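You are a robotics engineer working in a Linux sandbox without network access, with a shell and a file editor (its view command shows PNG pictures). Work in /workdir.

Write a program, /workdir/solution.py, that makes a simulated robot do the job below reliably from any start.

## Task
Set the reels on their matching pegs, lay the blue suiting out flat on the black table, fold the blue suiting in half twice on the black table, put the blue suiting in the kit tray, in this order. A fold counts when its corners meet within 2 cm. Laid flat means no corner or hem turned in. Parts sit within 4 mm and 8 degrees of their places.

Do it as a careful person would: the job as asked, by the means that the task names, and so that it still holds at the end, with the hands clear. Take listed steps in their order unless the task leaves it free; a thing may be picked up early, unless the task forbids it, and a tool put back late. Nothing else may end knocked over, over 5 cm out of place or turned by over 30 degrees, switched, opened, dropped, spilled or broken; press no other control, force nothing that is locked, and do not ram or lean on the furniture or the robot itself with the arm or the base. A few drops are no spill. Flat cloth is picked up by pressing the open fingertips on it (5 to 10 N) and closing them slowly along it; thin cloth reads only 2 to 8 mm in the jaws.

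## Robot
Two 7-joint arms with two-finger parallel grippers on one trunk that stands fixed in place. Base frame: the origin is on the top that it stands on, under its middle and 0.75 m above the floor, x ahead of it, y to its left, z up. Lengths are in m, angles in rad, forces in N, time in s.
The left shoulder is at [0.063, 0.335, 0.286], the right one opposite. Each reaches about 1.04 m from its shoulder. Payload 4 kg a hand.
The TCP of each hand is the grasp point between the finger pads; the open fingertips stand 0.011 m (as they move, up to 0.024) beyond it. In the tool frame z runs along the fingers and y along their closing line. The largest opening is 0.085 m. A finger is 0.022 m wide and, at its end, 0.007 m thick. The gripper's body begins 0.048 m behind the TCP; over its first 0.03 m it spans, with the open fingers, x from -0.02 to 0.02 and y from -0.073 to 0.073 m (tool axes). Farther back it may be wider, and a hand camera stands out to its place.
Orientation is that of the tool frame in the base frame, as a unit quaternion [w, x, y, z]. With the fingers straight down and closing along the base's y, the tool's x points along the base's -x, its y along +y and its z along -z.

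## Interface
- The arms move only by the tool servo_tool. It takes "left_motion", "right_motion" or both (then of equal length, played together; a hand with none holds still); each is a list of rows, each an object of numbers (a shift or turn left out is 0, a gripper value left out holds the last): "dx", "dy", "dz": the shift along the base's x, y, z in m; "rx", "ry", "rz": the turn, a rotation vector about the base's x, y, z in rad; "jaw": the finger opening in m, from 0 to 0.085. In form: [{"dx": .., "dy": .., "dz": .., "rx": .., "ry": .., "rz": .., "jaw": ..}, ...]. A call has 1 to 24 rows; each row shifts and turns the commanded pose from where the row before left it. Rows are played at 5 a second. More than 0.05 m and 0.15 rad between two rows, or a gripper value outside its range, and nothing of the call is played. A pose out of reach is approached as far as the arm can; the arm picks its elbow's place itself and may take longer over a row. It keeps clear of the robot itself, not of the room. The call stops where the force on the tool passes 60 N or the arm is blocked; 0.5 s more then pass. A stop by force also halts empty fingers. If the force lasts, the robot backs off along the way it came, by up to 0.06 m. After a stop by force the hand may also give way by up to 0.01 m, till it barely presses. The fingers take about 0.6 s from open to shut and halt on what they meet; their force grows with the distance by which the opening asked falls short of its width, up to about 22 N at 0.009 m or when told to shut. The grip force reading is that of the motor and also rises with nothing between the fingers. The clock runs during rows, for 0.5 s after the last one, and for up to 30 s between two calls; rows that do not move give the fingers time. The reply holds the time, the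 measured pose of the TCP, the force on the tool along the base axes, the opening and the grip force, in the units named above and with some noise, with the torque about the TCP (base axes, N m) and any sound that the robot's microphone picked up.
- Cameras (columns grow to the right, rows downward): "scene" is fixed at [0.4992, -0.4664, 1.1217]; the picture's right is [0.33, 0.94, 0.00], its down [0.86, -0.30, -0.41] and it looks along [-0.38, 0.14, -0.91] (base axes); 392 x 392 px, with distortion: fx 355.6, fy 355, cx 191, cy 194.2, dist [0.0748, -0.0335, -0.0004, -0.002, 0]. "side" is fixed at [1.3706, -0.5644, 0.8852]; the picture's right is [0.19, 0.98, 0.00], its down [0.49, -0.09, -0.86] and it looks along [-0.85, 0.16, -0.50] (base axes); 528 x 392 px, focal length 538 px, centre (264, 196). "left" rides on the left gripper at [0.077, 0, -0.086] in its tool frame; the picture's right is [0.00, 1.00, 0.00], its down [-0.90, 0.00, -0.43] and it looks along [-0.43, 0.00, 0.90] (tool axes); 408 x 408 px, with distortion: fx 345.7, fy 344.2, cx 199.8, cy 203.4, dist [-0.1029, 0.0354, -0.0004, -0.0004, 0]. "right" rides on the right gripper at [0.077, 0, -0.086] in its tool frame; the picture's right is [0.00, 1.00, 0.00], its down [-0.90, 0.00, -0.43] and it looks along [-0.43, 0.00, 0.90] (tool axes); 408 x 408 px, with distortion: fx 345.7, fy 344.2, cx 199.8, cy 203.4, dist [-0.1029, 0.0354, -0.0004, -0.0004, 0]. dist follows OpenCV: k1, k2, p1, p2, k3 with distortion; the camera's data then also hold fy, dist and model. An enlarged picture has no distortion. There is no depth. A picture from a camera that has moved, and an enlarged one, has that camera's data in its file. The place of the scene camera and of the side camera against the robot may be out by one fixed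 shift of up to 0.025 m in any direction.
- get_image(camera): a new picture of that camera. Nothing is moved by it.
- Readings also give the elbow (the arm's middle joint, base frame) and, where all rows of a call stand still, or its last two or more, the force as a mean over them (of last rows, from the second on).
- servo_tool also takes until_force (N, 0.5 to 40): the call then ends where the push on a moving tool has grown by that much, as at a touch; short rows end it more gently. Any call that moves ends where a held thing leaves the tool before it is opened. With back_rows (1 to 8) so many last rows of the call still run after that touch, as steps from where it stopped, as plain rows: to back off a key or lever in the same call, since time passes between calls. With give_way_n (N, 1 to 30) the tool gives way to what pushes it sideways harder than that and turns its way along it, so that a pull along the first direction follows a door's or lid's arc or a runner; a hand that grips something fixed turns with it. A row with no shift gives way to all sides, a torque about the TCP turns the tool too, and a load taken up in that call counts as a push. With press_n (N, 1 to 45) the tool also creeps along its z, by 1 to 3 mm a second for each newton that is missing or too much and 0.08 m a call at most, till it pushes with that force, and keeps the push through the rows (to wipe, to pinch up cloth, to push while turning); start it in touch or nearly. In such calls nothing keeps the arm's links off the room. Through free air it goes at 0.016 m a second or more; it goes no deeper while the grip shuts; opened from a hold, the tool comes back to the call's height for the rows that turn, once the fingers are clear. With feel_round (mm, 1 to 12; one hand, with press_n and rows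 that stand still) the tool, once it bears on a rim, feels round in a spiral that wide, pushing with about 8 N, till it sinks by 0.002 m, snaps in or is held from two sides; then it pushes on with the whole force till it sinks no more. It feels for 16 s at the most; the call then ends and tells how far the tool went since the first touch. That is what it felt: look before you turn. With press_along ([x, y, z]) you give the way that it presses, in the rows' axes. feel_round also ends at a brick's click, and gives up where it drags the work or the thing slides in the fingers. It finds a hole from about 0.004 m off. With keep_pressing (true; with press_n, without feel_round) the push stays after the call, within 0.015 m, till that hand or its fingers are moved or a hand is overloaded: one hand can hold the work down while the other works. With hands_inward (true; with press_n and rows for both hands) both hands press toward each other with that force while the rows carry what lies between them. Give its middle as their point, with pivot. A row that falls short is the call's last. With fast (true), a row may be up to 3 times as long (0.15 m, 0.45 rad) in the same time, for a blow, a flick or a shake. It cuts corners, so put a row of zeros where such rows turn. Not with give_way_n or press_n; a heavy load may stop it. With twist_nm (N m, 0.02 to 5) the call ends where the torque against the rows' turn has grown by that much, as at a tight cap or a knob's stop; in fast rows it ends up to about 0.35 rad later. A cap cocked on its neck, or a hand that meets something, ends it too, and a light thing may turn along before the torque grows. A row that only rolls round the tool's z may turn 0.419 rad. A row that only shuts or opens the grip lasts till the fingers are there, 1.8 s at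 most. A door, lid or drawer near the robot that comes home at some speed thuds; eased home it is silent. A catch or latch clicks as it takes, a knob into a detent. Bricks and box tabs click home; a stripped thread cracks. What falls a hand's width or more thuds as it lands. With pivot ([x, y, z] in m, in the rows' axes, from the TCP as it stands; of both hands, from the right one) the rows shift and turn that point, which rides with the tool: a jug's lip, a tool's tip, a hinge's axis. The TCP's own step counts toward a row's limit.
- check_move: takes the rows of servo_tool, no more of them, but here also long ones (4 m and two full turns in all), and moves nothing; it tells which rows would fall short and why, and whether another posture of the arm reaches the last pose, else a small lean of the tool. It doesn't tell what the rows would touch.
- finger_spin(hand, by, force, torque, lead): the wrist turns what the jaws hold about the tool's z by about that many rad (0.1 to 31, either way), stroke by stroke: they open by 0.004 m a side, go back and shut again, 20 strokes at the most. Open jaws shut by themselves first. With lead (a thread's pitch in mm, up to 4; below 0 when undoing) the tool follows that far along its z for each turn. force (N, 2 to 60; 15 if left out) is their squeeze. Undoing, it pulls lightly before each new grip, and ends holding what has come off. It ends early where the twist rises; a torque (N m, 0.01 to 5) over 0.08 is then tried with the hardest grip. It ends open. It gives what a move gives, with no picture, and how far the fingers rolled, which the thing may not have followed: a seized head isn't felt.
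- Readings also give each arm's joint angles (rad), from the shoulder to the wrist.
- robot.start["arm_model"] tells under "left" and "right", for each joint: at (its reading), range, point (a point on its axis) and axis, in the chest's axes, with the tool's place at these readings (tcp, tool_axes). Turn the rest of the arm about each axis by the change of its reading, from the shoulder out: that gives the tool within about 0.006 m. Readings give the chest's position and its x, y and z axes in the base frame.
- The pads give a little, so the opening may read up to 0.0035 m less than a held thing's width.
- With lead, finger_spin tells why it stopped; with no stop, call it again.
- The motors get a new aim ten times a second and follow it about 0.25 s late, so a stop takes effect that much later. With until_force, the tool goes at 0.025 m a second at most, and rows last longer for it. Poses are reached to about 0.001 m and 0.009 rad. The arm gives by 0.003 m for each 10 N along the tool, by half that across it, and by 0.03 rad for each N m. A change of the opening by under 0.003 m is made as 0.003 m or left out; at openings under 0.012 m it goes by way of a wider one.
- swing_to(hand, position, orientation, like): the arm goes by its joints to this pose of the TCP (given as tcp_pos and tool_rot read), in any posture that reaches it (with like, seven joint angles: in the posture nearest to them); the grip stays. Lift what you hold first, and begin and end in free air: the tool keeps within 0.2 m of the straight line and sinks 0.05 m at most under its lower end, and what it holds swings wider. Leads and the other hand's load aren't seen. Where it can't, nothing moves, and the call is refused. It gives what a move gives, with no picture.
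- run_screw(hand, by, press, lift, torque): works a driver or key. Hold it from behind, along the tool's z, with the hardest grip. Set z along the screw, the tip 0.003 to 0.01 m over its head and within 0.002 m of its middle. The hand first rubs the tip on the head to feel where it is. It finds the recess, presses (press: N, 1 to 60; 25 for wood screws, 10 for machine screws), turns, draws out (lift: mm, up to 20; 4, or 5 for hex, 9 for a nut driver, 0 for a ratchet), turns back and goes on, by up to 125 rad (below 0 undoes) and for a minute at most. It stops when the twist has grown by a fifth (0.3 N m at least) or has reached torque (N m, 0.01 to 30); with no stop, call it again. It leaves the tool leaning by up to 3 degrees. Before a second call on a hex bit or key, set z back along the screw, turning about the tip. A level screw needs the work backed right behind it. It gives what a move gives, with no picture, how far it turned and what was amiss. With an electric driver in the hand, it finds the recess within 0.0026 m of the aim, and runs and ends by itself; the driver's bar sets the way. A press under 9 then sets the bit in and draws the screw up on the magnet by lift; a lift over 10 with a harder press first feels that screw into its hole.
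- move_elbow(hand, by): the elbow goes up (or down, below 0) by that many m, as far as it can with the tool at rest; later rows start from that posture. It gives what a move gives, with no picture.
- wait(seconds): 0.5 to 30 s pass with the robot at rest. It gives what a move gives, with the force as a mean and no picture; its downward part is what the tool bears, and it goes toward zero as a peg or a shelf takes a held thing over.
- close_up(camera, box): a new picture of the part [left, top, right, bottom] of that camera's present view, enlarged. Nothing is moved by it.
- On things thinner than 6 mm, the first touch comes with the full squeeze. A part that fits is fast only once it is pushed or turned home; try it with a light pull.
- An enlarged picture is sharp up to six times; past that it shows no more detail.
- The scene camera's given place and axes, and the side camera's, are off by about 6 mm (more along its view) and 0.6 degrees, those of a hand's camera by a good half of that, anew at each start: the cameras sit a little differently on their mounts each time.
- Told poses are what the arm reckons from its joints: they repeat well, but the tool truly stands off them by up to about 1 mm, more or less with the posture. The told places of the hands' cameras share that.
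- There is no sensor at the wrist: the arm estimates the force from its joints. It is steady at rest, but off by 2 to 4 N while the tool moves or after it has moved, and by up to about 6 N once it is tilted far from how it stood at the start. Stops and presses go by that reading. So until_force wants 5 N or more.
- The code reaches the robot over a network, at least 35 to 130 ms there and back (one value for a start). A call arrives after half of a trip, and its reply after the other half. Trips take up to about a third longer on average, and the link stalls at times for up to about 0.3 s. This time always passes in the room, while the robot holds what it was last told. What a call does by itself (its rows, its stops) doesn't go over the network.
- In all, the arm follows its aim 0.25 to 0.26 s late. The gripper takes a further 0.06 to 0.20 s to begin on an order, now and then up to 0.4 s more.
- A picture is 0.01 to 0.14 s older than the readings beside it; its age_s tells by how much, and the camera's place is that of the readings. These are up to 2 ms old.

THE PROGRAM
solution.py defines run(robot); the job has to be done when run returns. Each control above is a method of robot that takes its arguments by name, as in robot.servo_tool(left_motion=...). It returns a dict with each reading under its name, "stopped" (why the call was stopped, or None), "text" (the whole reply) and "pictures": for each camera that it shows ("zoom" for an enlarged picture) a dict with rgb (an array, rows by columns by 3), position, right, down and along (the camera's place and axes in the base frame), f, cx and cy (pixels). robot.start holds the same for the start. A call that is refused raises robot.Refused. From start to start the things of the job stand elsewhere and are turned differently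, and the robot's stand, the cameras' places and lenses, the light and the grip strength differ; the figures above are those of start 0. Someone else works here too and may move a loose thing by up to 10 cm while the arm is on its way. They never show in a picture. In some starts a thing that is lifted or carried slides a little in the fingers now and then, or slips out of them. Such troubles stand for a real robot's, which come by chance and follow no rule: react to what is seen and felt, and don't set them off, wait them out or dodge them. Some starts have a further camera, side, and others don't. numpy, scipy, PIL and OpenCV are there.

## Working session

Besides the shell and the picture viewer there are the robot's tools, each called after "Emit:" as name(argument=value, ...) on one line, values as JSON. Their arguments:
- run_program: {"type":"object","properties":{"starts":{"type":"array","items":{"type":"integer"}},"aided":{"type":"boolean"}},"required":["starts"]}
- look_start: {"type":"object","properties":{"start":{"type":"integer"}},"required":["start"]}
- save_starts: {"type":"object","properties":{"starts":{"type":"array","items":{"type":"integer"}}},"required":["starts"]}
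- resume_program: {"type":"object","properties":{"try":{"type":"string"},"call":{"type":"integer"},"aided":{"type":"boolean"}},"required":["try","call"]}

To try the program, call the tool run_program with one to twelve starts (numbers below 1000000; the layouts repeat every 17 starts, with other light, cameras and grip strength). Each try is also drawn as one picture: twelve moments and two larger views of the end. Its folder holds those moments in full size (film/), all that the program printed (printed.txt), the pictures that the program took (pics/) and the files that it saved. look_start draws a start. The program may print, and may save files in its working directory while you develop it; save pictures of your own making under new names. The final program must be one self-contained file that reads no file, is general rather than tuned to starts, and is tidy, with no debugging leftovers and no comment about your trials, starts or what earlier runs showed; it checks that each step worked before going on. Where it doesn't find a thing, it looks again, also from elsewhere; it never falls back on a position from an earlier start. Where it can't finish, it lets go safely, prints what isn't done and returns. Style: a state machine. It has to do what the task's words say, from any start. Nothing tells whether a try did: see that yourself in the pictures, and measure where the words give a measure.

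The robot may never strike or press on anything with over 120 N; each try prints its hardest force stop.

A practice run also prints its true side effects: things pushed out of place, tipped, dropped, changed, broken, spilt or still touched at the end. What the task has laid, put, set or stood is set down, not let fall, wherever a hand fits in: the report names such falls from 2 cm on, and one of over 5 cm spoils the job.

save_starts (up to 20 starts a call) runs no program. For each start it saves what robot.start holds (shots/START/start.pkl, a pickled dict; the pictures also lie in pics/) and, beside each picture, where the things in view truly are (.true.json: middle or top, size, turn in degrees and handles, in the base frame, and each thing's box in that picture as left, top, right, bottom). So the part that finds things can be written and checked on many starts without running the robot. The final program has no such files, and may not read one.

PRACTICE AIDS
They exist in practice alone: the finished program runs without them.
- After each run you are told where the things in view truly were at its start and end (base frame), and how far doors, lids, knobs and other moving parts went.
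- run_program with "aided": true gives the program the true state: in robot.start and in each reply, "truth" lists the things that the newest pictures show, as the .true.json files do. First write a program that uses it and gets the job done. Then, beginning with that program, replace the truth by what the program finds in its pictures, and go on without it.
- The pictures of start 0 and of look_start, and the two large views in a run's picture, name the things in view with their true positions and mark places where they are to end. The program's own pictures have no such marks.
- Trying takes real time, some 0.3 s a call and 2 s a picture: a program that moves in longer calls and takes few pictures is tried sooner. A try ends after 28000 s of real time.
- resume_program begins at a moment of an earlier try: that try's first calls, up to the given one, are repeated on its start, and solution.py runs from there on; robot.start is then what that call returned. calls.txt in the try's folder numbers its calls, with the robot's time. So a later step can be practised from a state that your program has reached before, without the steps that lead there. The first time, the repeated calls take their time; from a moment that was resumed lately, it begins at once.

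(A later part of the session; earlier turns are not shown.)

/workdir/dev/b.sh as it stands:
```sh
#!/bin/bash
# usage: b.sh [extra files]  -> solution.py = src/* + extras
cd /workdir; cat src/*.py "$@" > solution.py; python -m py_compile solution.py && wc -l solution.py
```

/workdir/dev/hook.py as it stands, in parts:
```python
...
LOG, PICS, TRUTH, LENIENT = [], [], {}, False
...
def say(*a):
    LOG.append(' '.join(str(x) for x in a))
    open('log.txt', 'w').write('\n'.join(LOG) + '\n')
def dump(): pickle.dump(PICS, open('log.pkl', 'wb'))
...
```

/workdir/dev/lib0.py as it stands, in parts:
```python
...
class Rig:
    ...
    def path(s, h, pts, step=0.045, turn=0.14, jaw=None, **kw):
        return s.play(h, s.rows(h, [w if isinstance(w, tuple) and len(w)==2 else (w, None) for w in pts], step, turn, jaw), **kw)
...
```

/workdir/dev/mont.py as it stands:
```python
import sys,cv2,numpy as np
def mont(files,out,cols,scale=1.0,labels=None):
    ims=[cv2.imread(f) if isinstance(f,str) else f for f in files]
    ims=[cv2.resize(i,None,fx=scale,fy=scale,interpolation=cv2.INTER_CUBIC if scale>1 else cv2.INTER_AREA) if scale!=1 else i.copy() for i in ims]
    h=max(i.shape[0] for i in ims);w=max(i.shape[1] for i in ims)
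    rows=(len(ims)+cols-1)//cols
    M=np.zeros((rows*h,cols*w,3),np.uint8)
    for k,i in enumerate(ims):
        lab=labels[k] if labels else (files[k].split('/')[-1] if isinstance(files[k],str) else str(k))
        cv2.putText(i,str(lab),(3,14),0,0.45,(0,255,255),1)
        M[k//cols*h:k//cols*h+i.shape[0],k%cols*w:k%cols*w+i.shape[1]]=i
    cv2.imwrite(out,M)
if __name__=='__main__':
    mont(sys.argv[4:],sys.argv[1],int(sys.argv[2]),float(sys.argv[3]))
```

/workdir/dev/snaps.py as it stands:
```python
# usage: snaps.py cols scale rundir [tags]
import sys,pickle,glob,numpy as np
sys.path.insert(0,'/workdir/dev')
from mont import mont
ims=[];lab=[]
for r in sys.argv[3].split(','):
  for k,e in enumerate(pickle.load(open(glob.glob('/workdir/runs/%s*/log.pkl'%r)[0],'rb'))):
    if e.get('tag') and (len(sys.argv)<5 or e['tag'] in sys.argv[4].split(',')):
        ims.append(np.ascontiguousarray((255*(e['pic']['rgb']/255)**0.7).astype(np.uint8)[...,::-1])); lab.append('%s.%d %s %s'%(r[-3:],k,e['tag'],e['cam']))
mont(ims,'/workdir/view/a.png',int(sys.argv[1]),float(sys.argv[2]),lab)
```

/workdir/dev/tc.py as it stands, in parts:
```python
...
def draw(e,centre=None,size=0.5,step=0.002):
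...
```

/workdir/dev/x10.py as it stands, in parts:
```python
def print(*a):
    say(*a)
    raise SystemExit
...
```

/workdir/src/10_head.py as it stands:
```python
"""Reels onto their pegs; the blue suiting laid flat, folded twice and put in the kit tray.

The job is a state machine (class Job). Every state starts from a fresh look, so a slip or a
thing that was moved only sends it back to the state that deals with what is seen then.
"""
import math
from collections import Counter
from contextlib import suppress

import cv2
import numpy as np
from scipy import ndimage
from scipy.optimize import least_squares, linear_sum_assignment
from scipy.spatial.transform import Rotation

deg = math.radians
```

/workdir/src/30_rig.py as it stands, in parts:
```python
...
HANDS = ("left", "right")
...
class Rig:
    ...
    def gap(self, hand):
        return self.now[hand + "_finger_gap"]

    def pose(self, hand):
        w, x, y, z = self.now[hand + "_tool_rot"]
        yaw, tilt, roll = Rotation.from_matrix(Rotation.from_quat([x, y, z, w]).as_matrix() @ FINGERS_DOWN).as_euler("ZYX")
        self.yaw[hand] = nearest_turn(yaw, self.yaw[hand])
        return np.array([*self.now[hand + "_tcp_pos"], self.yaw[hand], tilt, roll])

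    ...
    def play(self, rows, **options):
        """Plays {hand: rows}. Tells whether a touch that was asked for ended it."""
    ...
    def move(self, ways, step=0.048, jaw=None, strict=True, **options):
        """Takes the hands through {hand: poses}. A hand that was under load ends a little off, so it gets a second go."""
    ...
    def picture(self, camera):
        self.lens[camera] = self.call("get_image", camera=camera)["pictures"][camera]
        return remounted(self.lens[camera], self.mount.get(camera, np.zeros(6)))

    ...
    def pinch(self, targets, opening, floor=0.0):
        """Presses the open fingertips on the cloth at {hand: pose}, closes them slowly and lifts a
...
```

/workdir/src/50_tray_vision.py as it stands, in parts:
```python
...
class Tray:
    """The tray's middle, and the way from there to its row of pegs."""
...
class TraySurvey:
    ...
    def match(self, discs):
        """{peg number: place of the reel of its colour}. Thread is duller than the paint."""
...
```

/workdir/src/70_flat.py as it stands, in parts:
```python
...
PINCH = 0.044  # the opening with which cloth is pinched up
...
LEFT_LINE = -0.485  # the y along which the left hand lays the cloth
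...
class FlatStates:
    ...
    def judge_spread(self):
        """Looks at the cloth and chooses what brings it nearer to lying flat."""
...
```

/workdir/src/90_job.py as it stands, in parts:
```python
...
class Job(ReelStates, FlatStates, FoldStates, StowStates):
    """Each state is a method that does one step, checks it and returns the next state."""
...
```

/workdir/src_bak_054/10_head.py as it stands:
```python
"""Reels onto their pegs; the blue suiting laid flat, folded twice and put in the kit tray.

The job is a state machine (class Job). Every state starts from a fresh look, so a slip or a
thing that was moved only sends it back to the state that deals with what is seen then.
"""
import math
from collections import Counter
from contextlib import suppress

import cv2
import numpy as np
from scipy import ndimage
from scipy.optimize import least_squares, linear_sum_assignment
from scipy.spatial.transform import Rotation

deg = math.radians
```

```bash
cd /workdir; cat > dev/seq.sh <<'EOF'
#!/bin/bash
# usage: seq.sh run : one line per start of what happened
for d in /workdir/runs/$1_*; do echo -n "${d##*start}: "; awk '/^look/{o=$4} /  quad/{printf "%s ", o} /  pull/{printf "P "} /  draw in/{printf "D "} /FLAT/{printf "FLAT "} /  spread/{printf ($6=="True"||$7=="True")?"W ":"s "} /^[a-z_]+: /{printf "<%s> ",substr($0,1,44)} /T strip/{if(!k){match($0,/R \[.*/); printf "%s ", substr($0,RSTART)}; k=1} /T flat/{k=0} /T packet/{printf "pk%s ",$NF} END{printf "t=%s",$NF}' $d/log.txt | tr -d ','; echo; done
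EOF
dev/seq.sh 055 | cut -c1-420; grep -H SHORT runs/055*/log.txt | cut -c10-300 | awk '!s[substr($0,1,40)]++'
```

```text
510: 0.33 P 0.68 s <draw_back: too little of the suiting lies on> 0.25 P 0.35 s 0.72 W 0.97 s 0.98 FLAT R [-4 -6 1] L [-5 -21 2] D D D D D D D D D D D D D D D pk0.02 P 0.33 s <draw_back: too little of the suiting lies on> 0.24 P 0.59 t=752.0
511: 0.28 P 0.66 W 0.97 FLAT R [-4 -1 1] L [2 -10 1] pk8 pk11 t=377.5
512: 0.32 P 0.83 <spread: the pinch took no cloth 133.7> 0.78 s 0.83 s 0.88 D 0.88 W 0.99 FLAT <take_hem: the left hand fell short of its po> 0.99 D 0.99 FLAT D R [-3 9 1] L [-12 5 -1] <take_hem: the hem doesn't stand over the edg> D <draw_in: the right hand fell short of its po> D <draw_in: the right hand fell short of its po> D <draw_in: the right hand fell short of its po> D <draw_in: the right hand fell short of 
513: 0.29 P 0.69 W 0.99 FLAT <take_hem: stopped in row 1 (right hand): the> 1.0 D 1.0 FLAT R [1 -1 1] L [-4 -4 1] pk9 pk11 t=450.6
514: 0.37 P 0.49 s 0.85 D 0.85 D 0.85 D 0.85 D 0.85 D 0.85 W 0.45 P 0.43 s 0.82 D 0.83 s 0.88 D 0.87 s 0.87 D 0.88 s 0.88 D 0.88 s 0.88 D 0.88 P 0.41 s 0.76 D 0.76 s 0.87 D 0.87 s t=783.8
515: 0.29 P 0.7 W 0.99 FLAT R [-1 2 7] L [-9 2 2] D pk11 pk10 t=380.2
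516: 0.33 P 0.77 s 0.98 FLAT <take_hem: the left hand fell short of its po> 0.98 D 0.99 FLAT D R [0 11 1] L [-7 5 -2] pk16 pk12 t=458.7
517: 0.29 P 0.62 s 0.66 s 0.68 s 0.68 s 0.87 D 0.88 s 0.95 P 0.35 s 0.94 D 0.95 s 0.98 D 0.97 W 0.98 D 0.98 s 0.99 FLAT R [1 11 -2] L [-5 4 0] D pk16 t=751.5
518: 0.27 P 0.73 s 0.94 W 1.0 FLAT R [-1 3 1] L [-9 5 1] <take_hem: the hem doesn't stand over the edg> D <draw_in: the right hand fell short of its po> D <draw_in: the right hand fell short of its po> D <draw_in: the right hand fell short of its po> D <draw_in: the right hand fell short of its po> D <draw_in: the right hand fell short of its po> D <draw_in: the right hand fell short of its po> D <draw_in: the right 
519: 0.28 P 0.69 W 0.98 FLAT R [-1 2 5] L [2 -3 1] D pk7 pk10 t=405.7
520: 0.3 P 0.86 <spread: stopped in row 2 (left hand): the he> 0.85 s 0.98 D 0.99 FLAT R [4 5 0] L [-1 2 0] pk19 pk19 t=427.8
521: 0.27 P 0.61 s 0.99 D 0.99 FLAT R [2 7 1] L [-4 -2 1] D pk11 pk10 t=411.0
start510/log.txt:  SHORT {'right': [0.001, -0.001, 0.011, -0.002, 0.002, 0.004]} of [[0.233, -0.487, 0.017, 0.0, 0.0, 0.0]] [0.9, 0.7, 0.1, 1.3, -0.8, 0.8, 1.3] [-0.8, 0.5, -0.1, 2.5, 0.7, 0.1, -3.1] [[0.6, 0.4, 0.0]] 607.7
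start512/log.txt:  SHORT {'left': [0.009, 0.001, -0.001, 0.009, 0.012, -0.003]} of [[0.378, -0.437, 0.0, 2.688, 0.0, 1.239]] [0.8, 1.6, -0.2, 0.6, -1.3, 1.0, 0.6] [-0.4, 1.5, 0.0, 1.0, 0.8, 1.7, -1.0] [[12.7, -1.6, -2.4]] 335.0
start512/log.txt:  SHORT {'left': [0.008, 0.001, -0.001, 0.008, 0.011, -0.001]} of [[0.378, -0.437, 0.0, 2.688, 0.0, 1.239]] [0.8, 1.6, -0.2, 0.6, -1.3, 1.0, 0.6] [-0.4, 1.5, 0.0, 1.0, 0.8, 1.7, -1.0] [[23.1, -7.0, -7.0]] 335.8
start512/log.txt:  SHORT {'right': [0.012, -0.005, 0.077, 0.002, 0.034, 0.0]} of [[0.128, -0.506, 0.033, 0.0, 0.0, 0.0]] [1.0, 0.7, 0.2, 1.4, -0.9, 0.8, 1.3] [-1.3, 0.2, -0.2, 2.5, 0.1, 0.5, -2.2] [[-0.2, -0.2, -0.3]] 507.0
start513/log.txt:  SHORT {'left': [0.003, -0.004, -0.016, 0.025, 0.009, -0.0], 'right': [-0.006, -0.003, -0.016, 0.013, -0.003, 0.004]} of [[0.388, -0.426, 0.008, 2.688, 0.0, 1.239], [0.394, -0.696, 0.008, 2.042, 0.0, 1.257]] [0.8, 1.6, -0.2, 0.7, -1.3, 1.0, 0.6] [-0.4, 1.5, 0.0, 0.9, 0.8, 
start516/log.txt:  SHORT {'left': [0.011, 0.001, -0.0, 0.009, 0.023, -0.001]} of [[0.376, -0.435, 0.0, 2.688, 0.0, 1.239]] [0.8, 1.6, -0.2, 0.7, -1.4, 1.0, 0.6] [-0.4, 1.5, 0.0, 1.0, 0.8, 1.7, -1.0] [[14.2, -5.2, -5.0]] 188.3
start518/log.txt:  SHORT {'right': [0.009, -0.005, 0.07, -0.006, 0.03, 0.008]} of [[0.126, -0.502, 0.033, 0.0, 0.0, 0.0]] [1.0, 0.7, 0.2, 1.4, -0.9, 0.8, 1.3] [-2.1, 0.5, -1.3, 2.5, 0.9, 0.7, -3.1] [[1.0, 0.9, -0.2]] 343.6
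start518/log.txt:  SHORT {'right': [0.012, -0.005, 0.07, 0.008, 0.028, 0.004]} of [[0.126, -0.502, 0.033, 0.0, 0.0, 0.0]] [1.0, 0.7, 0.2, 1.4, -0.9, 0.8, 1.3] [-2.1, 0.5, -1.3, 2.5, 0.9, 0.7, -3.1] [[0.0, -2.2, 1.3]] 353.2
```

```bash
cd /workdir && for s in 510 511 512 513 514 515 516 517 518 519 520 521; do echo "== $s"; grep -h "edge \[\|T flat\|  hem \|take_hem\|T pushed" runs/055_start$s/log.txt | sed 's/open.*seen-true/ s-t/; s/ open.*//; s/\.0\b//g' | tr -d ",'" | cut -c1-130 | head -14; done
```

```text
== 510
   T flat [[60 -758 0] [352 -769 0] [359 -487 4] [67 -463 3]]  s-t [[2 0] [1 0] [-2 1] [-2 0]]
  edge [0.3812 0.3805] 345.5
   T pushed [[112 -702 0] [400 -707 -10] [395 -426 -6] [112 -408 3]]
  hem {left: [396 -422] right: [402 -709]}
  hem {left: [349 -421] right: [352 -700]}
   T pushed [[109 -580 0] [103 -575 1] [382 -561 1] [398 -568 -11]]
  hem {left: [399 -422] right: [401 -571]}
  hem {left: [387 -408] right: [389 -577]}
{locate_tray: 1 survey_tray: 2 take_reel: 4 set_reel: 4 judge_spread: 10 pull_open: 4 spread: 5 draw_back: 5 recover: 2 gauge_came
== 511
   T flat [[67 -758 1] [353 -724 2] [326 -446 0] [37 -468 1]]  s-t [[3 -1] [-1 0] [-3 2] [-1 -2]]
  edge [0.3783 0.379] 164.8
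   T pushed [[113 -710 1] [397 -705 -12] [398 -423 -12] [112 -419 1]]
  hem {left: [400 -420] right: [397 -710]}
  hem {left: [351 -418] right: [355 -704]}
   T pushed [[108 -575 0] [106 -569 1] [394 -567 -3] [397 -563 -13]]
  hem {left: [399 -420] right: [399 -567]}
  hem {left: [372 -435] right: [357 -580]}
   T pushed [[398 -577 -7] [394 -578 -11] [395 -574 0] [400 -571 -8]]
  hem {right: [399 -579]}
{locate_tray: 1 survey_tray: 4 take_reel: 4 set_reel: 4 judge_spread: 3 pull_open: 1 spread: 1 draw_back: 1 gauge_camera: 1 push_o
== 512
   T flat [[66 -748 9] [358 -745 0] [360 -458 0] [70 -456 9]]  s-t [[-1 -2] [-3 -2] [3 0] [-1 5]]
  edge [0.359 0.3589] 311.8
   T pushed [[97 -727 9] [385 -714 0] [378 -422 0] [87 -437 12]]
  hem {left: [376 -422] right: [385 -715]}
take_hem: the left hand fell short of its pose 335.8
   T flat [[45 -727 9] [335 -710 0] [324 -422 0] [34 -435 9]]  s-t [[0 -2] [-2 -2] [4 0] [-2 4]]
  edge [0.3802 0.3803] 374.4
   T pushed [[112 -720 9] [399 -708 -13] [391 -422 -13] [108 -428 11]]
  hem {left: [394 -423] right: [401 -711]}
  hem {left: [387 -423] right: [393 -717]}
  hem {left: [387 -424] right: [384 -719]}
   T pushed [[105 -589 0] [113 -586 1] [403 -554 -6] [396 -566 -11]]
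  hem {left: [390 -425] right: [405 -573]}
take_hem: the hem doesnt stand over the edge as it should 489
== 513
   T flat [[70 -756 1] [362 -759 0] [362 -469 0] [67 -464 4]]  s-t [[0 -1] [-2 -1] [0 2] [-3 0]]
  edge [0.3626 0.3613] 168.5
   T pushed [[101 -720 1] [389 -716 0] [382 -422 0] [87 -429 4]]
  hem {left: [383 -422] right: [389 -717]}
take_hem: stopped in row 1 (right hand): the arm was blocked (hand on something outside); the commanded pose is now the measured o
   T flat [[42 -719 1] [335 -712 0] [325 -422 0] [30 -427 4]]  s-t [[2 -2] [-2 -2] [0 1] [-3 -3]]
  edge [0.3785 0.3777] 239.3
   T pushed [[109 -712 1] [399 -712 -10] [397 -422 -10] [104 -419 4]]
  hem {left: [399 -422] right: [399 -715]}
  hem {left: [367 -419] right: [365 -715]}
   T pushed [[113 -580 0] [110 -580 1] [400 -562 -10] [399 -565 -18]]
  hem {left: [397 -421] right: [402 -570]}
  hem {left: [370 -438] right: [358 -587]}
   T pushed [[397 -580 -3] [394 -582 -12] [399 -574 1] [402 -577 -7]]
== 514
== 515
   T flat [[47 -762 0] [339 -780 6] [359 -496 0] [64 -470 2]]  s-t [[3 0] [-2 -1] [-1 2] [0 1]]
  edge [0.3801 0.3791] 160.2
   T pushed [[114 -717 0] [402 -711 -11] [397 -423 -11] [104 -427 2]]
  hem {left: [398 -422] right: [399 -713]}
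  hem {left: [383 -430] right: [364 -723]}
   T pushed [[109 -580 0] [110 -578 4] [401 -559 -10] [398 -570 -13]]
  hem {left: [395 -423] right: [400 -570]}
  hem {left: [374 -415] right: [377 -560]}
   T pushed [[399 -562 -6] [394 -561 -12] [400 -551 -2] [400 -560 -7]]
  hem {right: [399 -562]}
{locate_tray: 1 survey_tray: 4 take_reel: 4 set_reel: 4 judge_spread: 3 pull_open: 1 spread: 1 draw_back: 1 gauge_camera: 1 push_o
== 516
   T flat [[65 -758 3] [359 -745 0] [355 -460 0] [68 -465 0]]  s-t [[2 -1] [-3 -1] [2 0] [0 -2]]
  edge [0.3565 0.3571] 165.8
   T pushed [[93 -727 3] [383 -710 0] [376 -421 0] [88 -436 0]]
  hem {left: [376 -420] right: [380 -715]}
take_hem: the left hand fell short of its pose 189.1
   T flat [[45 -725 3] [338 -706 0] [328 -419 0] [41 -432 0]]  s-t [[2 -1] [-3 0] [3 -1] [1 -1]]
  edge [0.3787 0.3795] 226.2
   T pushed [[110 -722 3] [398 -707 -13] [398 -421 -2] [108 -430 0]]
  hem {left: [397 -419] right: [398 -711]}
  hem {left: [387 -430] right: [374 -725]}
   T pushed [[106 -583 0] [115 -581 1] [403 -554 -8] [398 -561 -6]]
  hem {left: [394 -419] right: [403 -567]}
  hem {left: [357 -419] right: [359 -567]}
   T pushed [[403 -566 -4] [390 -568 -2] [400 -555 -1] [401 -562 -1]]
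== 517
   T flat [[67 -758 0] [359 -737 0] [354 -459 0] [63 -466 0]]  s-t [[-1 0] [2 -9] [1 2] [-2 -1]]
  edge [0.3814 0.3803] 612.1
   T pushed [[111 -720 0] [391 -703 -17] [394 -422 -12] [108 -430 0]]
  hem {left: [399 -421] right: [404 -716]}
  hem {left: [402 -431] right: [394 -725]}
  hem {left: [372 -431] right: [361 -727]}
   T pushed [[106 -574 4] [118 -574 2] [402 -561 -7] [399 -565 -6]]
  hem {left: [397 -418] right: [404 -569]}
  hem {left: [379 -424] right: [384 -576]}
{locate_tray: 1 survey_tray: 2 take_reel: 4 set_reel: 4 judge_spread: 16 pull_open: 2 spread: 9 draw_back: 9 draw_in: 5 gauge_came
== 518
   T flat [[56 -751 2] [348 -764 0] [360 -475 0] [67 -457 1]]  s-t [[0 -2] [-1 -2] [2 -1] [-2 3]]
  edge [0.38 0.3794] 227.7
   T pushed [[113 -714 2] [399 -712 -11] [395 -421 -12] [105 -422 1]]
  hem {left: [396 -420] right: [404 -713]}
  hem {left: [379 -434] right: [362 -727]}
   T pushed [[106 -585 0] [109 -585 1] [399 -556 -11] [395 -567 -11]]
  hem {left: [391 -422] right: [402 -569]}
take_hem: the hem doesnt stand over the edge as it should 322.3
{locate_tray: 1 survey_tray: 2 take_reel: 4 set_reel: 4 judge_spread: 4 pull_open: 1 spread: 2 draw_back: 2 gauge_camera: 1 push_o
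== 519
   T flat [[72 -758 4] [363 -729 3] [342 -445 0] [52 -468 0]]  s-t [[-1 -2] [0 2] [-3 5] [-3 4]]
  edge [0.3792 0.3803] 170.7
   T pushed [[110 -718 4] [400 -714 -9] [399 -426 -13] [112 -430 0]]
  hem {left: [399 -422] right: [400 -713]}
  hem {left: [374 -420] right: [380 -712]}
   T pushed [[109 -584 0] [108 -580 5] [398 -572 -8] [397 -571 -12]]
  hem {left: [398 -426] right: [401 -574]}
  hem {left: [379 -434] right: [373 -581]}
   T pushed [[397 -579 -3] [391 -579 -11] [393 -576 1] [399 -572 -4]]
  hem {right: [401 -578]}
{locate_tray: 1 survey_tray: 4 take_reel: 4 set_reel: 4 judge_spread: 3 pull_open: 1 spread: 1 draw_back: 1 gauge_camera: 1 push_o
== 520
   T flat [[82 -797 0] [370 -733 1] [310 -453 0] [27 -509 4]]  s-t [[1 1] [-2 -2] [3 0] [0 2]]
  edge [0.3786 0.3787] 203.1
   T pushed [[110 -717 0] [404 -708 -5] [395 -420 -7] [110 -425 4]]
  hem {left: [398 -426] right: [403 -708]}
  hem {left: [359 -422] right: [361 -712]}
   T pushed [[107 -578 0] [111 -581 0] [400 -563 -11] [390 -564 -16]]
  hem {left: [397 -427] right: [402 -570]}
  hem {left: [364 -435] right: [360 -583]}
   T pushed [[395 -576 -11] [392 -582 -7] [401 -570 -1] [391 -563 -6]]
  hem {right: [401 -580]}
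{locate_tray: 1 survey_tray: 4 take_reel: 4 set_reel: 4 judge_spread: 5 pull_open: 1 spread: 2 recover: 1 draw_back: 1 draw_in: 1 
== 521
   T flat [[71 -759 0] [363 -736 0] [347 -452 0] [56 -466 5]]  s-t [[3 0] [-4 4] [-2 0] [0 3]]
  edge [0.3782 0.3783] 182.1
   T pushed [[112 -718 0] [402 -706 -11] [397 -421 -10] [109 -424 4]]
  hem {left: [397 -420] right: [401 -708]}
  hem {left: [370 -419] right: [376 -712]}
   T pushed [[107 -579 0] [113 -579 1] [398 -560 -12] [394 -563 -17]]
  hem {left: [397 -421] right: [400 -568]}
  hem {left: [377 -430] right: [372 -575]}
   T pushed [[396 -576 -8] [393 -577 -7] [397 -565 -1] [398 -568 -8]]
  hem {right: [400 -576]}
{locate_tray: 1 survey_tray: 4 take_reel: 4 set_reel: 4 judge_spread: 4 pull_open: 1 spread: 1 draw_back: 1 draw_in: 2 gauge_camer
```

```bash
cd /workdir && for s in 510 516 517 520; do echo "== $s"; grep -h "FLAT\|T gripped\|T look\|T left\|aside\|  strip\|  packet\|T strip" runs/055_start$s/log.txt | sed 's/ open.*//; s/\.0\b//g' | tr -d ",'" | cut -c1-100 | uniq | head -24; done; grep -h -B1 FLAT runs/055*/log.txt | grep quad
```

```text
== 510
  FLAT
   T gripped [[112 -702 0] [406 -706 4] [397 -429 6] [112 -408 3]]
   T look [[357 -699 9] [337 -706 57] [330 -429 53] [350 -405 0]]
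  aside 0.001 393.3 [[-1.5 -2.5 2.6] [1.1 -0.1 -1.7]]
   T left [[359 -699 0] [355 -705 1] [344 -425 2] [349 -404 0]]
   T strip [[359 -699 0] [355 -705 1] [344 -425 2] [349 -404 0]]
  strip [0.142 0.3 0.147 0.302] [0.004 0.002 0.005] 0.504
   T strip [[65 -610 0] [59 -605 1] [340 -575 2] [361 -578 0]]
  strip [0.304 0.146 0.294 0.145] [0.006 0.003 0.008] 0.5
   T gripped [[111 -579 0] [106 -574 1] [383 -560 1] [405 -566 3]]
   T look [[389 -578 -3] [401 -518 -37] [253 -484 6] [337 -567 56]]
  aside 0 466.5 [[-2.2 -2.9 3.2] [-0.2 1 -1]]
   T left [[391 -579 -7] [401 -518 -39] [289 -487 8] [387 -569 1]]
  packet [0.148 0.178 0.174 0.151] [0.015 0.021 0.029] 0.306 t 649.3
== 516
  FLAT
   T gripped [[111 -721 3] [403 -706 4] [397 -420 7] [112 -428 0]]
   T look [[375 -725 0] [334 -706 56] [326 -421 55] [385 -436 12]]
  aside -0.009 272.3 [[2.3 0.6 0.9] [-1.3 3.6 0.7]]
   T left [[376 -726 0] [376 -715 1] [382 -428 4] [388 -433 5]]
   T strip [[340 -726 0] [340 -715 1] [346 -427 4] [353 -432 6]]
  strip [0.147 0.3 0.144 0.297] [0.006 0.003 0.002] 0.495
   T strip [[63 -615 0] [72 -613 1] [361 -574 4] [357 -582 5]]
  strip [0.302 0.144 0.293 0.147] [0.007 0.007 0.005] 0.491
   T gripped [[115 -579 0] [124 -576 1] [406 -551 7] [402 -560 4]]
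   T look [[360 -566 3] [348 -567 0] [335 -551 59] [334 -560 55]]
  aside 0 354 [[1.5 -0.1 -0.4] [0.5 3.1 3.5]]
   T left [[364 -564 3] [352 -566 0] [361 -553 4] [363 -560 4]]
  packet [0.148 0.145 0.153 0.148] [0.006 0.002 0] 0.253 t 367.9
   T gripped [[404 -565 2] [392 -567 -4] [401 -554 7] [403 -561 7]]
   T left [[261 -132 8] [252 -135 5] [255 -124 9] [259 -130 9]]
  packet [0.153 0.143 0.148 0.148] [0.007 0.002 0.003] 0.251 t 431.7
== 517
  FLAT
   T gripped [[111 -720 0] [403 -703 4] [400 -421 8] [108 -430 0]]
   T look [[393 -723 -5] [334 -704 54] [329 -422 57] [402 -433 -12]]
   T look [[358 -724 3] [335 -704 54] [329 -422 57] [370 -433 2]]
  aside -0.007 658.5 [[4.5 -0.8 -0.2] [0.9 0.9 0.2]]
   T left [[361 -723 4] [362 -712 2] [366 -428 1] [371 -432 1]]
   T strip [[361 -723 4] [362 -712 2] [366 -428 1] [371 -432 1]]
  strip [0.147 0.299 0.151 0.302] [0.004 0.002 0.001] 0.512
   T strip [[60 -598 5] [71 -598 2] [358 -585 0] [355 -590 0]]
  strip [0.301 0.149 0.293 0.148] [0.006 0.002 0.002] 0.504
   T gripped [[109 -573 4] [120 -573 2] [405 -560 4] [402 -563 2]]
   T look [[382 -565 0] [369 -572 6] [337 -561 57] [336 -564 54]]
  aside -0.003 726.1 [[4.5 0.9 1.2] [2.5 1.5 2.1]]
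   T left [[390 -563 0] [377 -572 5] [386 -565 4] [384 -567 4]]
  packet [0.154 0.155 0.154 0.148] [0.01 0.001 0.003] 0.265 t 750.6
== 520
  FLAT
   T gripped [[110 -716 0] [406 -706 5] [398 -420 10] [111 -424 4]]
   T look [[360 -713 0] [336 -706 58] [325 -419 58] [359 -423 0]]
  aside 0 250 [[-0.5 0.1 2.7] [-1.3 -1.5 1.7]]
   T left [[360 -713 0] [364 -708 0] [358 -419 0] [359 -421 0]]
   T strip [[360 -713 0] [364 -708 0] [358 -419 0] [359 -421 0]]
  strip [0.143 0.292 0.146 0.302] [0.005 0.002 0.002] 0.496
   T strip [[63 -608 0] [68 -611 0] [359 -575 1] [358 -576 0]]
  strip [0.298 0.146 0.292 0.147] [0.004 0.004 0] 0.485
   T gripped [[108 -578 0] [113 -581 0] [406 -562 7] [386 -555 2]]
   T look [[359 -578 1] [352 -584 0] [334 -562 58] [324 -555 43]]
  aside -0.007 324.3 [[-0.7 -0.7 2.9] [-1.3 -0.3 2.3]]
   T left [[363 -578 1] [356 -583 0] [363 -570 13] [358 -564 1]]
  packet [0.149 0.148 0.15 0.149] [0.005 0.004 0.005] 0.255 t 337.9
   T gripped [[401 -576 -3] [394 -581 -6] [402 -570 10] [395 -563 1]]
   T left [[319 -87 6] [314 -94 5] [313 -85 15] [307 -76 6]]
  packet [0.149 0.15 0.146 0.145] [0.006 0.001 0.004] 0.25 t 402
  quad [0.3, 0.295, 0.292, 0.296] [0.011, 0.003, 0.003] area 0.992 margin 0.014
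  quad [0.292, 0.288, 0.294, 0.287] [0.008, 0.006, 0.007] area 0.956 margin 0.022
  quad [0.296, 0.291, 0.293, 0.294] [0.004, 0.005, 0.004] area 0.982 margin 0.01
  quad [0.296, 0.291, 0.295, 0.294] [0.005, 0.003, 0.008] area 0.984 margin 0.03
  quad [0.295, 0.293, 0.296, 0.294] [0.004, 0.002, 0.002] area 0.989 margin 0.009
  quad [0.295, 0.293, 0.297, 0.293] [0.006, 0.002, 0.002] area 0.989 margin 0.022
  quad [0.298, 0.29, 0.293, 0.296] [0.006, 0.003, 0.002] area 0.984 margin 0.015
  quad [0.293, 0.291, 0.296, 0.294] [0.011, 0.004, 0.009] area 0.98 margin 0.015
  quad [0.292, 0.29, 0.296, 0.293] [0.01, 0.003, 0.012] area 0.976 margin 0.026
  quad [0.302, 0.29, 0.299, 0.295] [0.008, 0.002, 0.007] area 0.997 margin 0.009
  quad [0.297, 0.294, 0.296, 0.298] [0.005, 0.003, 0.002] area 0.999 margin 0.011
  quad [0.297, 0.292, 0.298, 0.296] [0.009, 0.005, 0.003] area 0.995 margin 0.01
  quad [0.293, 0.287, 0.296, 0.296] [0.008, 0.003, 0.002] area 0.978 margin 0.004
  quad [0.292, 0.287, 0.293, 0.292] [0.006, 0.004, 0.001] area 0.964 margin 0.013
```

```bash
cd /workdir && python dev/tc.py 12 0.42 055 510,514,517
```

```text
(no output)
```

View /workdir/view/a.png

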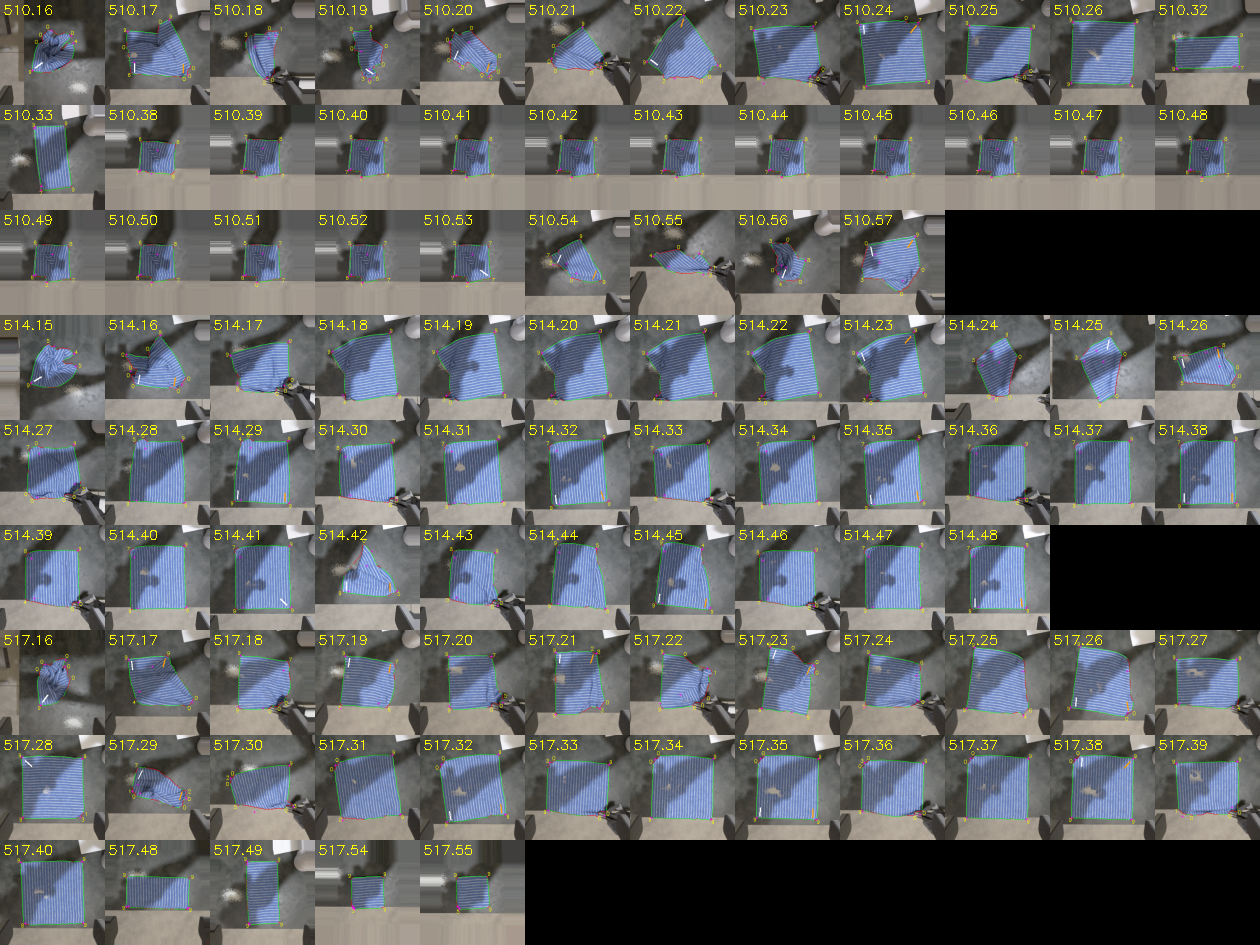

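```bash
cd /workdir && cat > dev/tq.py <<'EOF'
# usage: tq.py run cols size step start:k,k,k ...
import sys,pickle,glob,numpy as np
sys.path.insert(0,'/workdir/dev')
from tc import *
ims=[];lab=[]
for a in sys.argv[5:]:
    s,ks=a.split(':'); L=pickle.load(open('/workdir/runs/%s_start%s/log.pkl'%(sys.argv[1],s),'rb'))
    for k in map(int,ks.split(',')): ims.append(draw(L[k],size=float(sys.argv[3]),step=float(sys.argv[4]))); lab.append('%s.%d'%(s,k))
mont(ims,'/workdir/view/a.png',int(sys.argv[2]),1.0,lab)
EOF
python dev/tq.py 055 5 0.4 0.0014 514:18,23,24,29,32,38,45,48 517:19,21,23,26,28,32,35,38,40 510:24,26,17; grep -A12 "^look 29 " runs/055_start514/log.txt | cut -c1-170; grep "^look 3[258] " runs/055_start517/log.txt
```

```text
look 29 open 0.83 top 0.016 [[362, -443, 1], [351, -674, 0], [101, -628, 0], [66, -449, 1]]
  quad [0.289, 0.274, 0.297, 0.228] [0.007, 0.012, 0.001] area 0.835 margin 0.011
  pair score 0.478 hem 0.94 [1.0, 1.0] False best 0.478 left [0.337, -0.464] [90.0, 30.0]
  spread [0.0016, 0.0032] span 0.235 False t 383.4
look 30 open 0.78 top 0.025 [[403, -475, 0], [380, -694, -49], [194, -716, 0], [128, -492, 0]]
  back False [-0.044, 0.0]
look 31 open 0.88 top 0.021 [[383, -469, 0], [394, -701, -13], [145, -714, 0], [88, -492, 0]]
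  quad [0.296, 0.268, 0.298, 0.254] [0.015, 0.003, 0.006] area 0.879 margin -0.022
  draw in [-0.042, 0.0]
look 32 open 0.87 top 0.021 [[344, -470, 0], [360, -701, 0], [106, -715, 0], [49, -493, 0]]
  quad [0.303, 0.267, 0.298, 0.254] [0.015, 0.002, 0.001] area 0.889 margin 0.011
  pair score 0.475 hem 0.93 [1.0, 1.0] False best 0.475 left [0.319, -0.497] [106.0, 30.0]
  spread [0.0016, 0.0019] span 0.233 False t 441.4
look 32 open 0.95 top 0.01 [[370, -733, 3], [333, -455, 1], [48, -489, 0], [95, -762, 0]]
look 35 open 0.97 top 0.01 [[345, -754, 4], [354, -469, 2], [64, -458, 0], [64, -735, 0]]
look 38 open 0.98 top 0.01 [[348, -759, 2], [356, -473, 1], [65, -463, 0], [68, -740, 0]]
```

View /workdir/view/a.png

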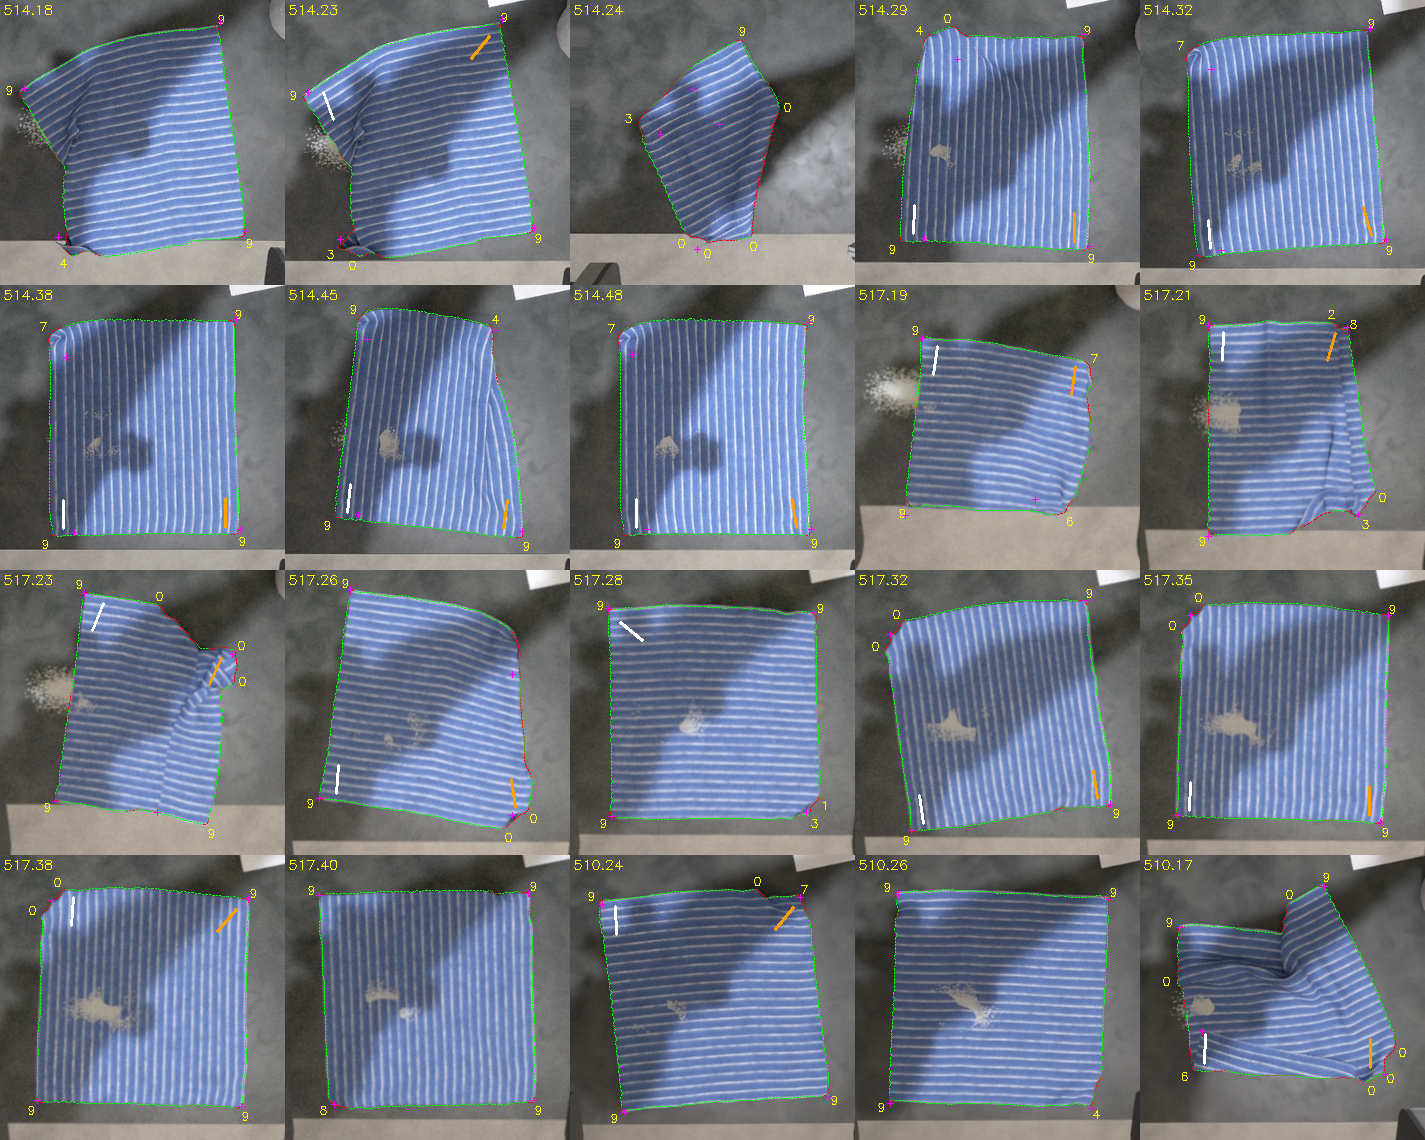

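```bash
cd /workdir
python - <<'EOF'
import pickle
for s,ks in ((514,(18,23,29,32)),(517,(19,26,28,32))):
    L=pickle.load(open('/workdir/runs/055_start%d/log.pkl'%s,'rb')); calls=open('/workdir/runs/055_start%d/calls.txt'%s).read().split('\n')
    print(s,[(k,L[k]['n'],calls[L[k]['n']-1]) for k in ks])
EOF
cat > dev/x18.py <<'EOF'
def run(robot):
    job = Job(robot); rig = job.rig; job.table.fronts = [0.3796] * 9; job.cloth_at = np.array([0.22, -0.58]); job.tray = Tray([0.22, -0.07], deg(90))
    job.spreads = 1
    def T(tag):
        rig.play({h: [{}] * 6 for h in HANDS})
        C = np.array(TRUTH['blue suiting']['own_corners']); say('   T', tag, (C * 1000).round().astype(int).tolist(), [rig.gap(h) for h in HANDS], rig.now['time'])
        rig.tag = tag; rig.picture('scene'); rig.tag = ''
    try:
        job.judge_spread()
        rig.pinch(job.holds, PINCH)
        span = np.linalg.norm(job.holds["left"][:2] - job.holds["right"][:2]) - 0.005
        def way(*stations):
            return {"left": [pose((x, LEFT_LINE), z, np.interp(x, [0.13, 0.28], [deg(64), deg(88)]), deg(45)) for x, z in stations],
                    "right": [pose((x, LEFT_LINE - span), z, deg(90)) for x, z in stations]}
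        rig.move(way((0.2, 0.2), (0.2, 0.36)), step=0.035); T('hang')
        def shake(tag, rows):
            t0 = rig.now['time']
            rig.play({h: rows for h in HANDS}, fast=True); say(tag, len(rows), rig.now['time'] - t0); T(tag)
        shake('x', [{'dx': 0.13}, {'dx': -0.13}] * 5)
        shake('z', [{'dz': 0.14}, {'dz': -0.14}] * 5)
        shake('x0', [{'dx': 0.14}, {}, {'dx': -0.14}, {}] * 4)
        shake('z0', [{'dz': 0.14}, {}, {'dz': -0.14}, {}] * 3)
        shake('xz', [{'dx': 0.1, 'dz': 0.1}, {'dx': -0.1, 'dz': -0.1}] * 5)
    except Trouble as t: say(t)
    finally: dump()
EOF
dev/b.sh dev/hook.py dev/x18.py
```

```text
514 [(18, 96, '96 162.2 s close_up'), (23, 134, '134 242.8 s close_up'), (29, 194, '194 367.4 s close_up'), (32, 223, '223 425.4 s close_up')]
517 [(19, 98, '98 157.7 s close_up'), (26, 175, '175 313.8 s close_up'), (28, 197, '197 361.2 s close_up'), (32, 237, '237 447.1 s close_up')]
1554 solution.py
```

Emit:
resume_program(try="055_start514", call=223, aided=true)

```text
start 514: the program ran to its end; ended at 467 s after 26 calls; force stops 0; side effects: suiting blue is still touched; picture: runs/056_start514/film.png
truly, at the start (base frame, m): kit tray middle [0.22, -0.071, 0.02], turned -2.0 degrees; cream thread reel middle [0.268, -0.142, 0.031], turned -2.0 degrees; teal thread reel middle [0.163, -0.131, 0.031], turned -2.0 degrees; orange thread reel middle [0.179, -0.049, 0.031], turned -2.0 degrees; purple thread reel middle [0.276, -0.06, 0.031], turned -2.0 degrees; blue suiting middle [0.092, -0.765, 0.012], its own corners [[0.01, -0.77, 0.0], [0.044, -0.674, 0.0], [0.104, -0.668, 0.036], [0.184, -0.881, 0.0]], 37% lying open; black table top [-0.057, -0.128, 0.0], turned 90.0 degrees;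 kit tray top [0.219, -0.101, 0.005], turned -2.0 degrees
truly, at the end (base frame, m): kit tray middle [0.22, -0.07, 0.02], turned -2.0 degrees; cream thread reel middle [0.142, 0.045, 0.031], turned -2.0 degrees; teal thread reel middle [0.196, 0.043, 0.031], turned -2.0 degrees; orange thread reel middle [0.252, 0.041, 0.031], turned -2.0 degrees; purple thread reel middle [0.306, 0.039, 0.031], turned -2.0 degrees; blue suiting middle [0.335, -0.651, 0.334], its own corners [[0.326, -0.48, 0.357], [0.342, -0.687, 0.467], [0.279, -0.746, 0.26], [0.341, -0.63, 0.143]], 11% lying open; black table top [-0.057, -0.128, 0.0], turned 90.0 degrees; kit tray top [0.219, -0.101, 0.005], turned -2.0 degrees
```

```bash
cd /workdir; cat runs/056*/log.txt | cut -c1-200; python dev/snaps.py 3 1.1 056
```

```text
look 1 open 0.87 top 0.021 [[344, -470, 0], [360, -701, 0], [106, -715, 0], [49, -493, 0]]
  quad [0.302, 0.268, 0.299, 0.255] [0.014, 0.002, 0.001] area 0.892 margin 0.006
  pair score 0.478 hem 0.94 [1.0, 1.0] False best 0.478 left [0.32, -0.495] [98.0, 38.0]
   T hang [[203, -479, 328], [206, -690, 325], [207, -749, 97], [180, -485, 69]] [0.0016, 0.0019] 442.4
x 10 2.400000000000034
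   T x [[312, -478, 328], [336, -691, 325], [362, -746, 97], [297, -487, 68]] [0.0016, 0.0019] 446.6
z 10 4.699999999999989
   T z [[314, -483, 345], [330, -688, 457], [260, -742, 251], [335, -637, 132]] [0.0016, 0.0019] 453.1
x0 16 2.8999999999999773
   T x0 [[325, -482, 344], [336, -688, 458], [269, -743, 251], [340, -636, 133]] [0.0016, 0.0019] 457.8
z0 12 2.8000000000000114
   T z0 [[324, -480, 353], [336, -688, 460], [270, -742, 253], [337, -629, 136]] [0.0016, 0.0019] 462.4
xz 10 2.8000000000000114
   T xz [[326, -480, 357], [342, -687, 467], [280, -746, 260], [341, -629, 143]] [0.0016, 0.0019] 467.0
```

View /workdir/view/a.png

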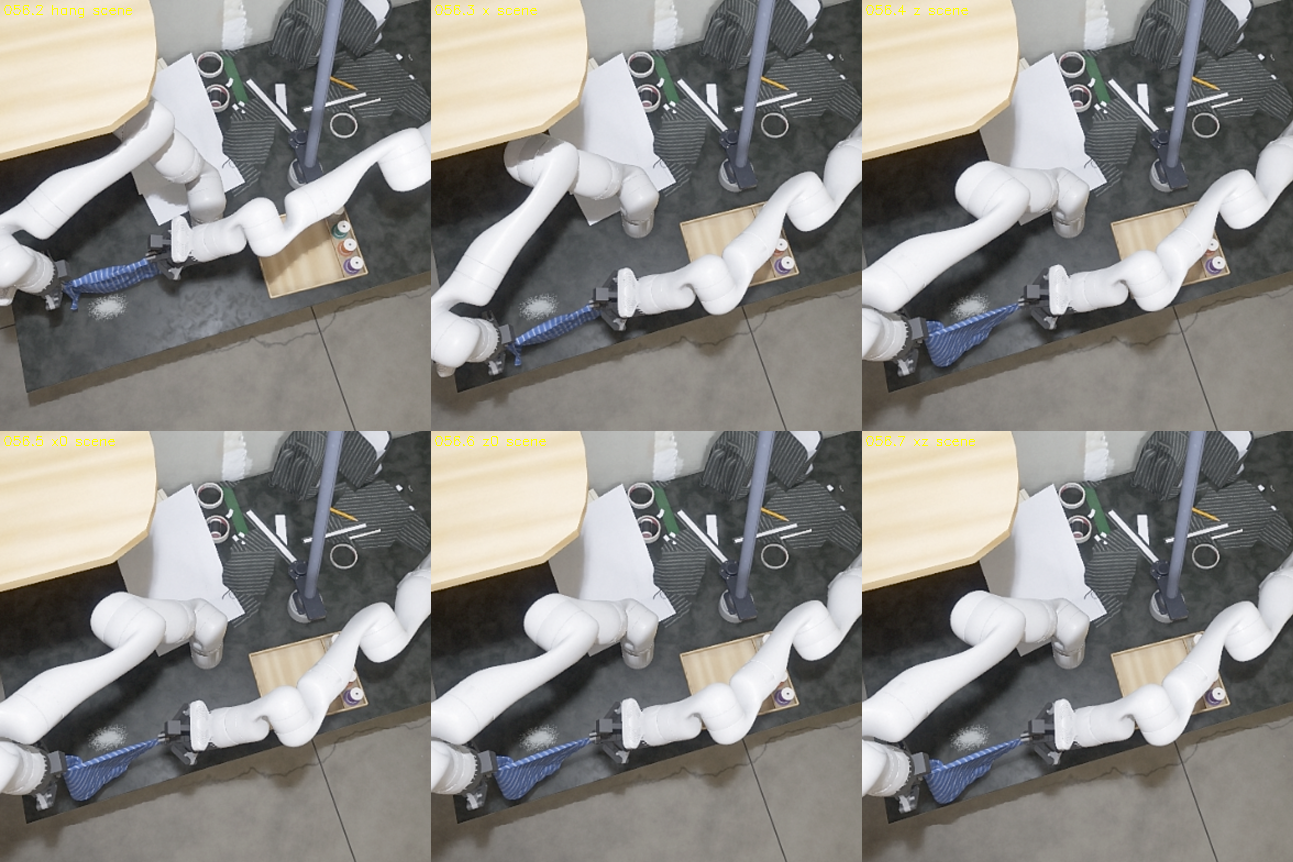

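```bash
cd /workdir; for s in 510 512 514 517; do echo == $s; awk '/^look/{k=$2;o=$4} /  pull|  spread/{printf "%s(%s) %s%s; ", k,o,$2,($1=="spread"?$3:"")}' runs/055_start$s/log.txt; echo; done; python dev/tq.py 055 5 0.42 0.0015 514:15,16,17,18,25 517:16,17,18,20,22 510:19,20,22,23,25
```

```text
== 510
16(0.33) [0.0021]; 17(0.68) [0.0021,0.0023]; 19(0.25) [0.0021]; 20(0.35) [0.0023,0.0027]; 22(0.72) [0.0017,0.0021]; 24(0.97) [0.0023,0.0021]; 53(0.31) [0.0021]; 54(0.33) [0.0027,0.0023]; 56(0.24) [0.0023]; 
== 512
15(0.32) [0.002]; 17(0.78) [0.002,0.002]; 19(0.83) [0.002,0.002]; 22(0.88) [0.0016,0.002]; 
== 514
15(0.37) [0.0016]; 16(0.49) [0.0019,0.0083]; 23(0.85) [0.0013,0.0016]; 25(0.45) [0.0019]; 26(0.43) [0.0016,0.0026]; 29(0.83) [0.0016,0.0032]; 32(0.87) [0.0016,0.0019]; 35(0.88) [0.0016,0.0019]; 38(0.88) [0.0016,0.0035]; 41(0.88) [0.0016]; 42(0.41) [0.0019,0.0019]; 45(0.76) [0.0019,0.0019]; 48(0.87) [0.0016,0.0019]; 
== 517
16(0.29) [0.002]; 17(0.62) [0.0024,0.002]; 19(0.66) [0.002,0.002]; 21(0.68) [0.0028,0.002]; 23(0.68) [0.002,0.002]; 26(0.88) [0.0016,0.0016]; 28(0.95) [0.002]; 29(0.35) [0.0016,0.0024]; 32(0.95) [0.002,0.002]; 35(0.97) [0.002,0.002]; 38(0.98) [0.0016,0.002]; 
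```

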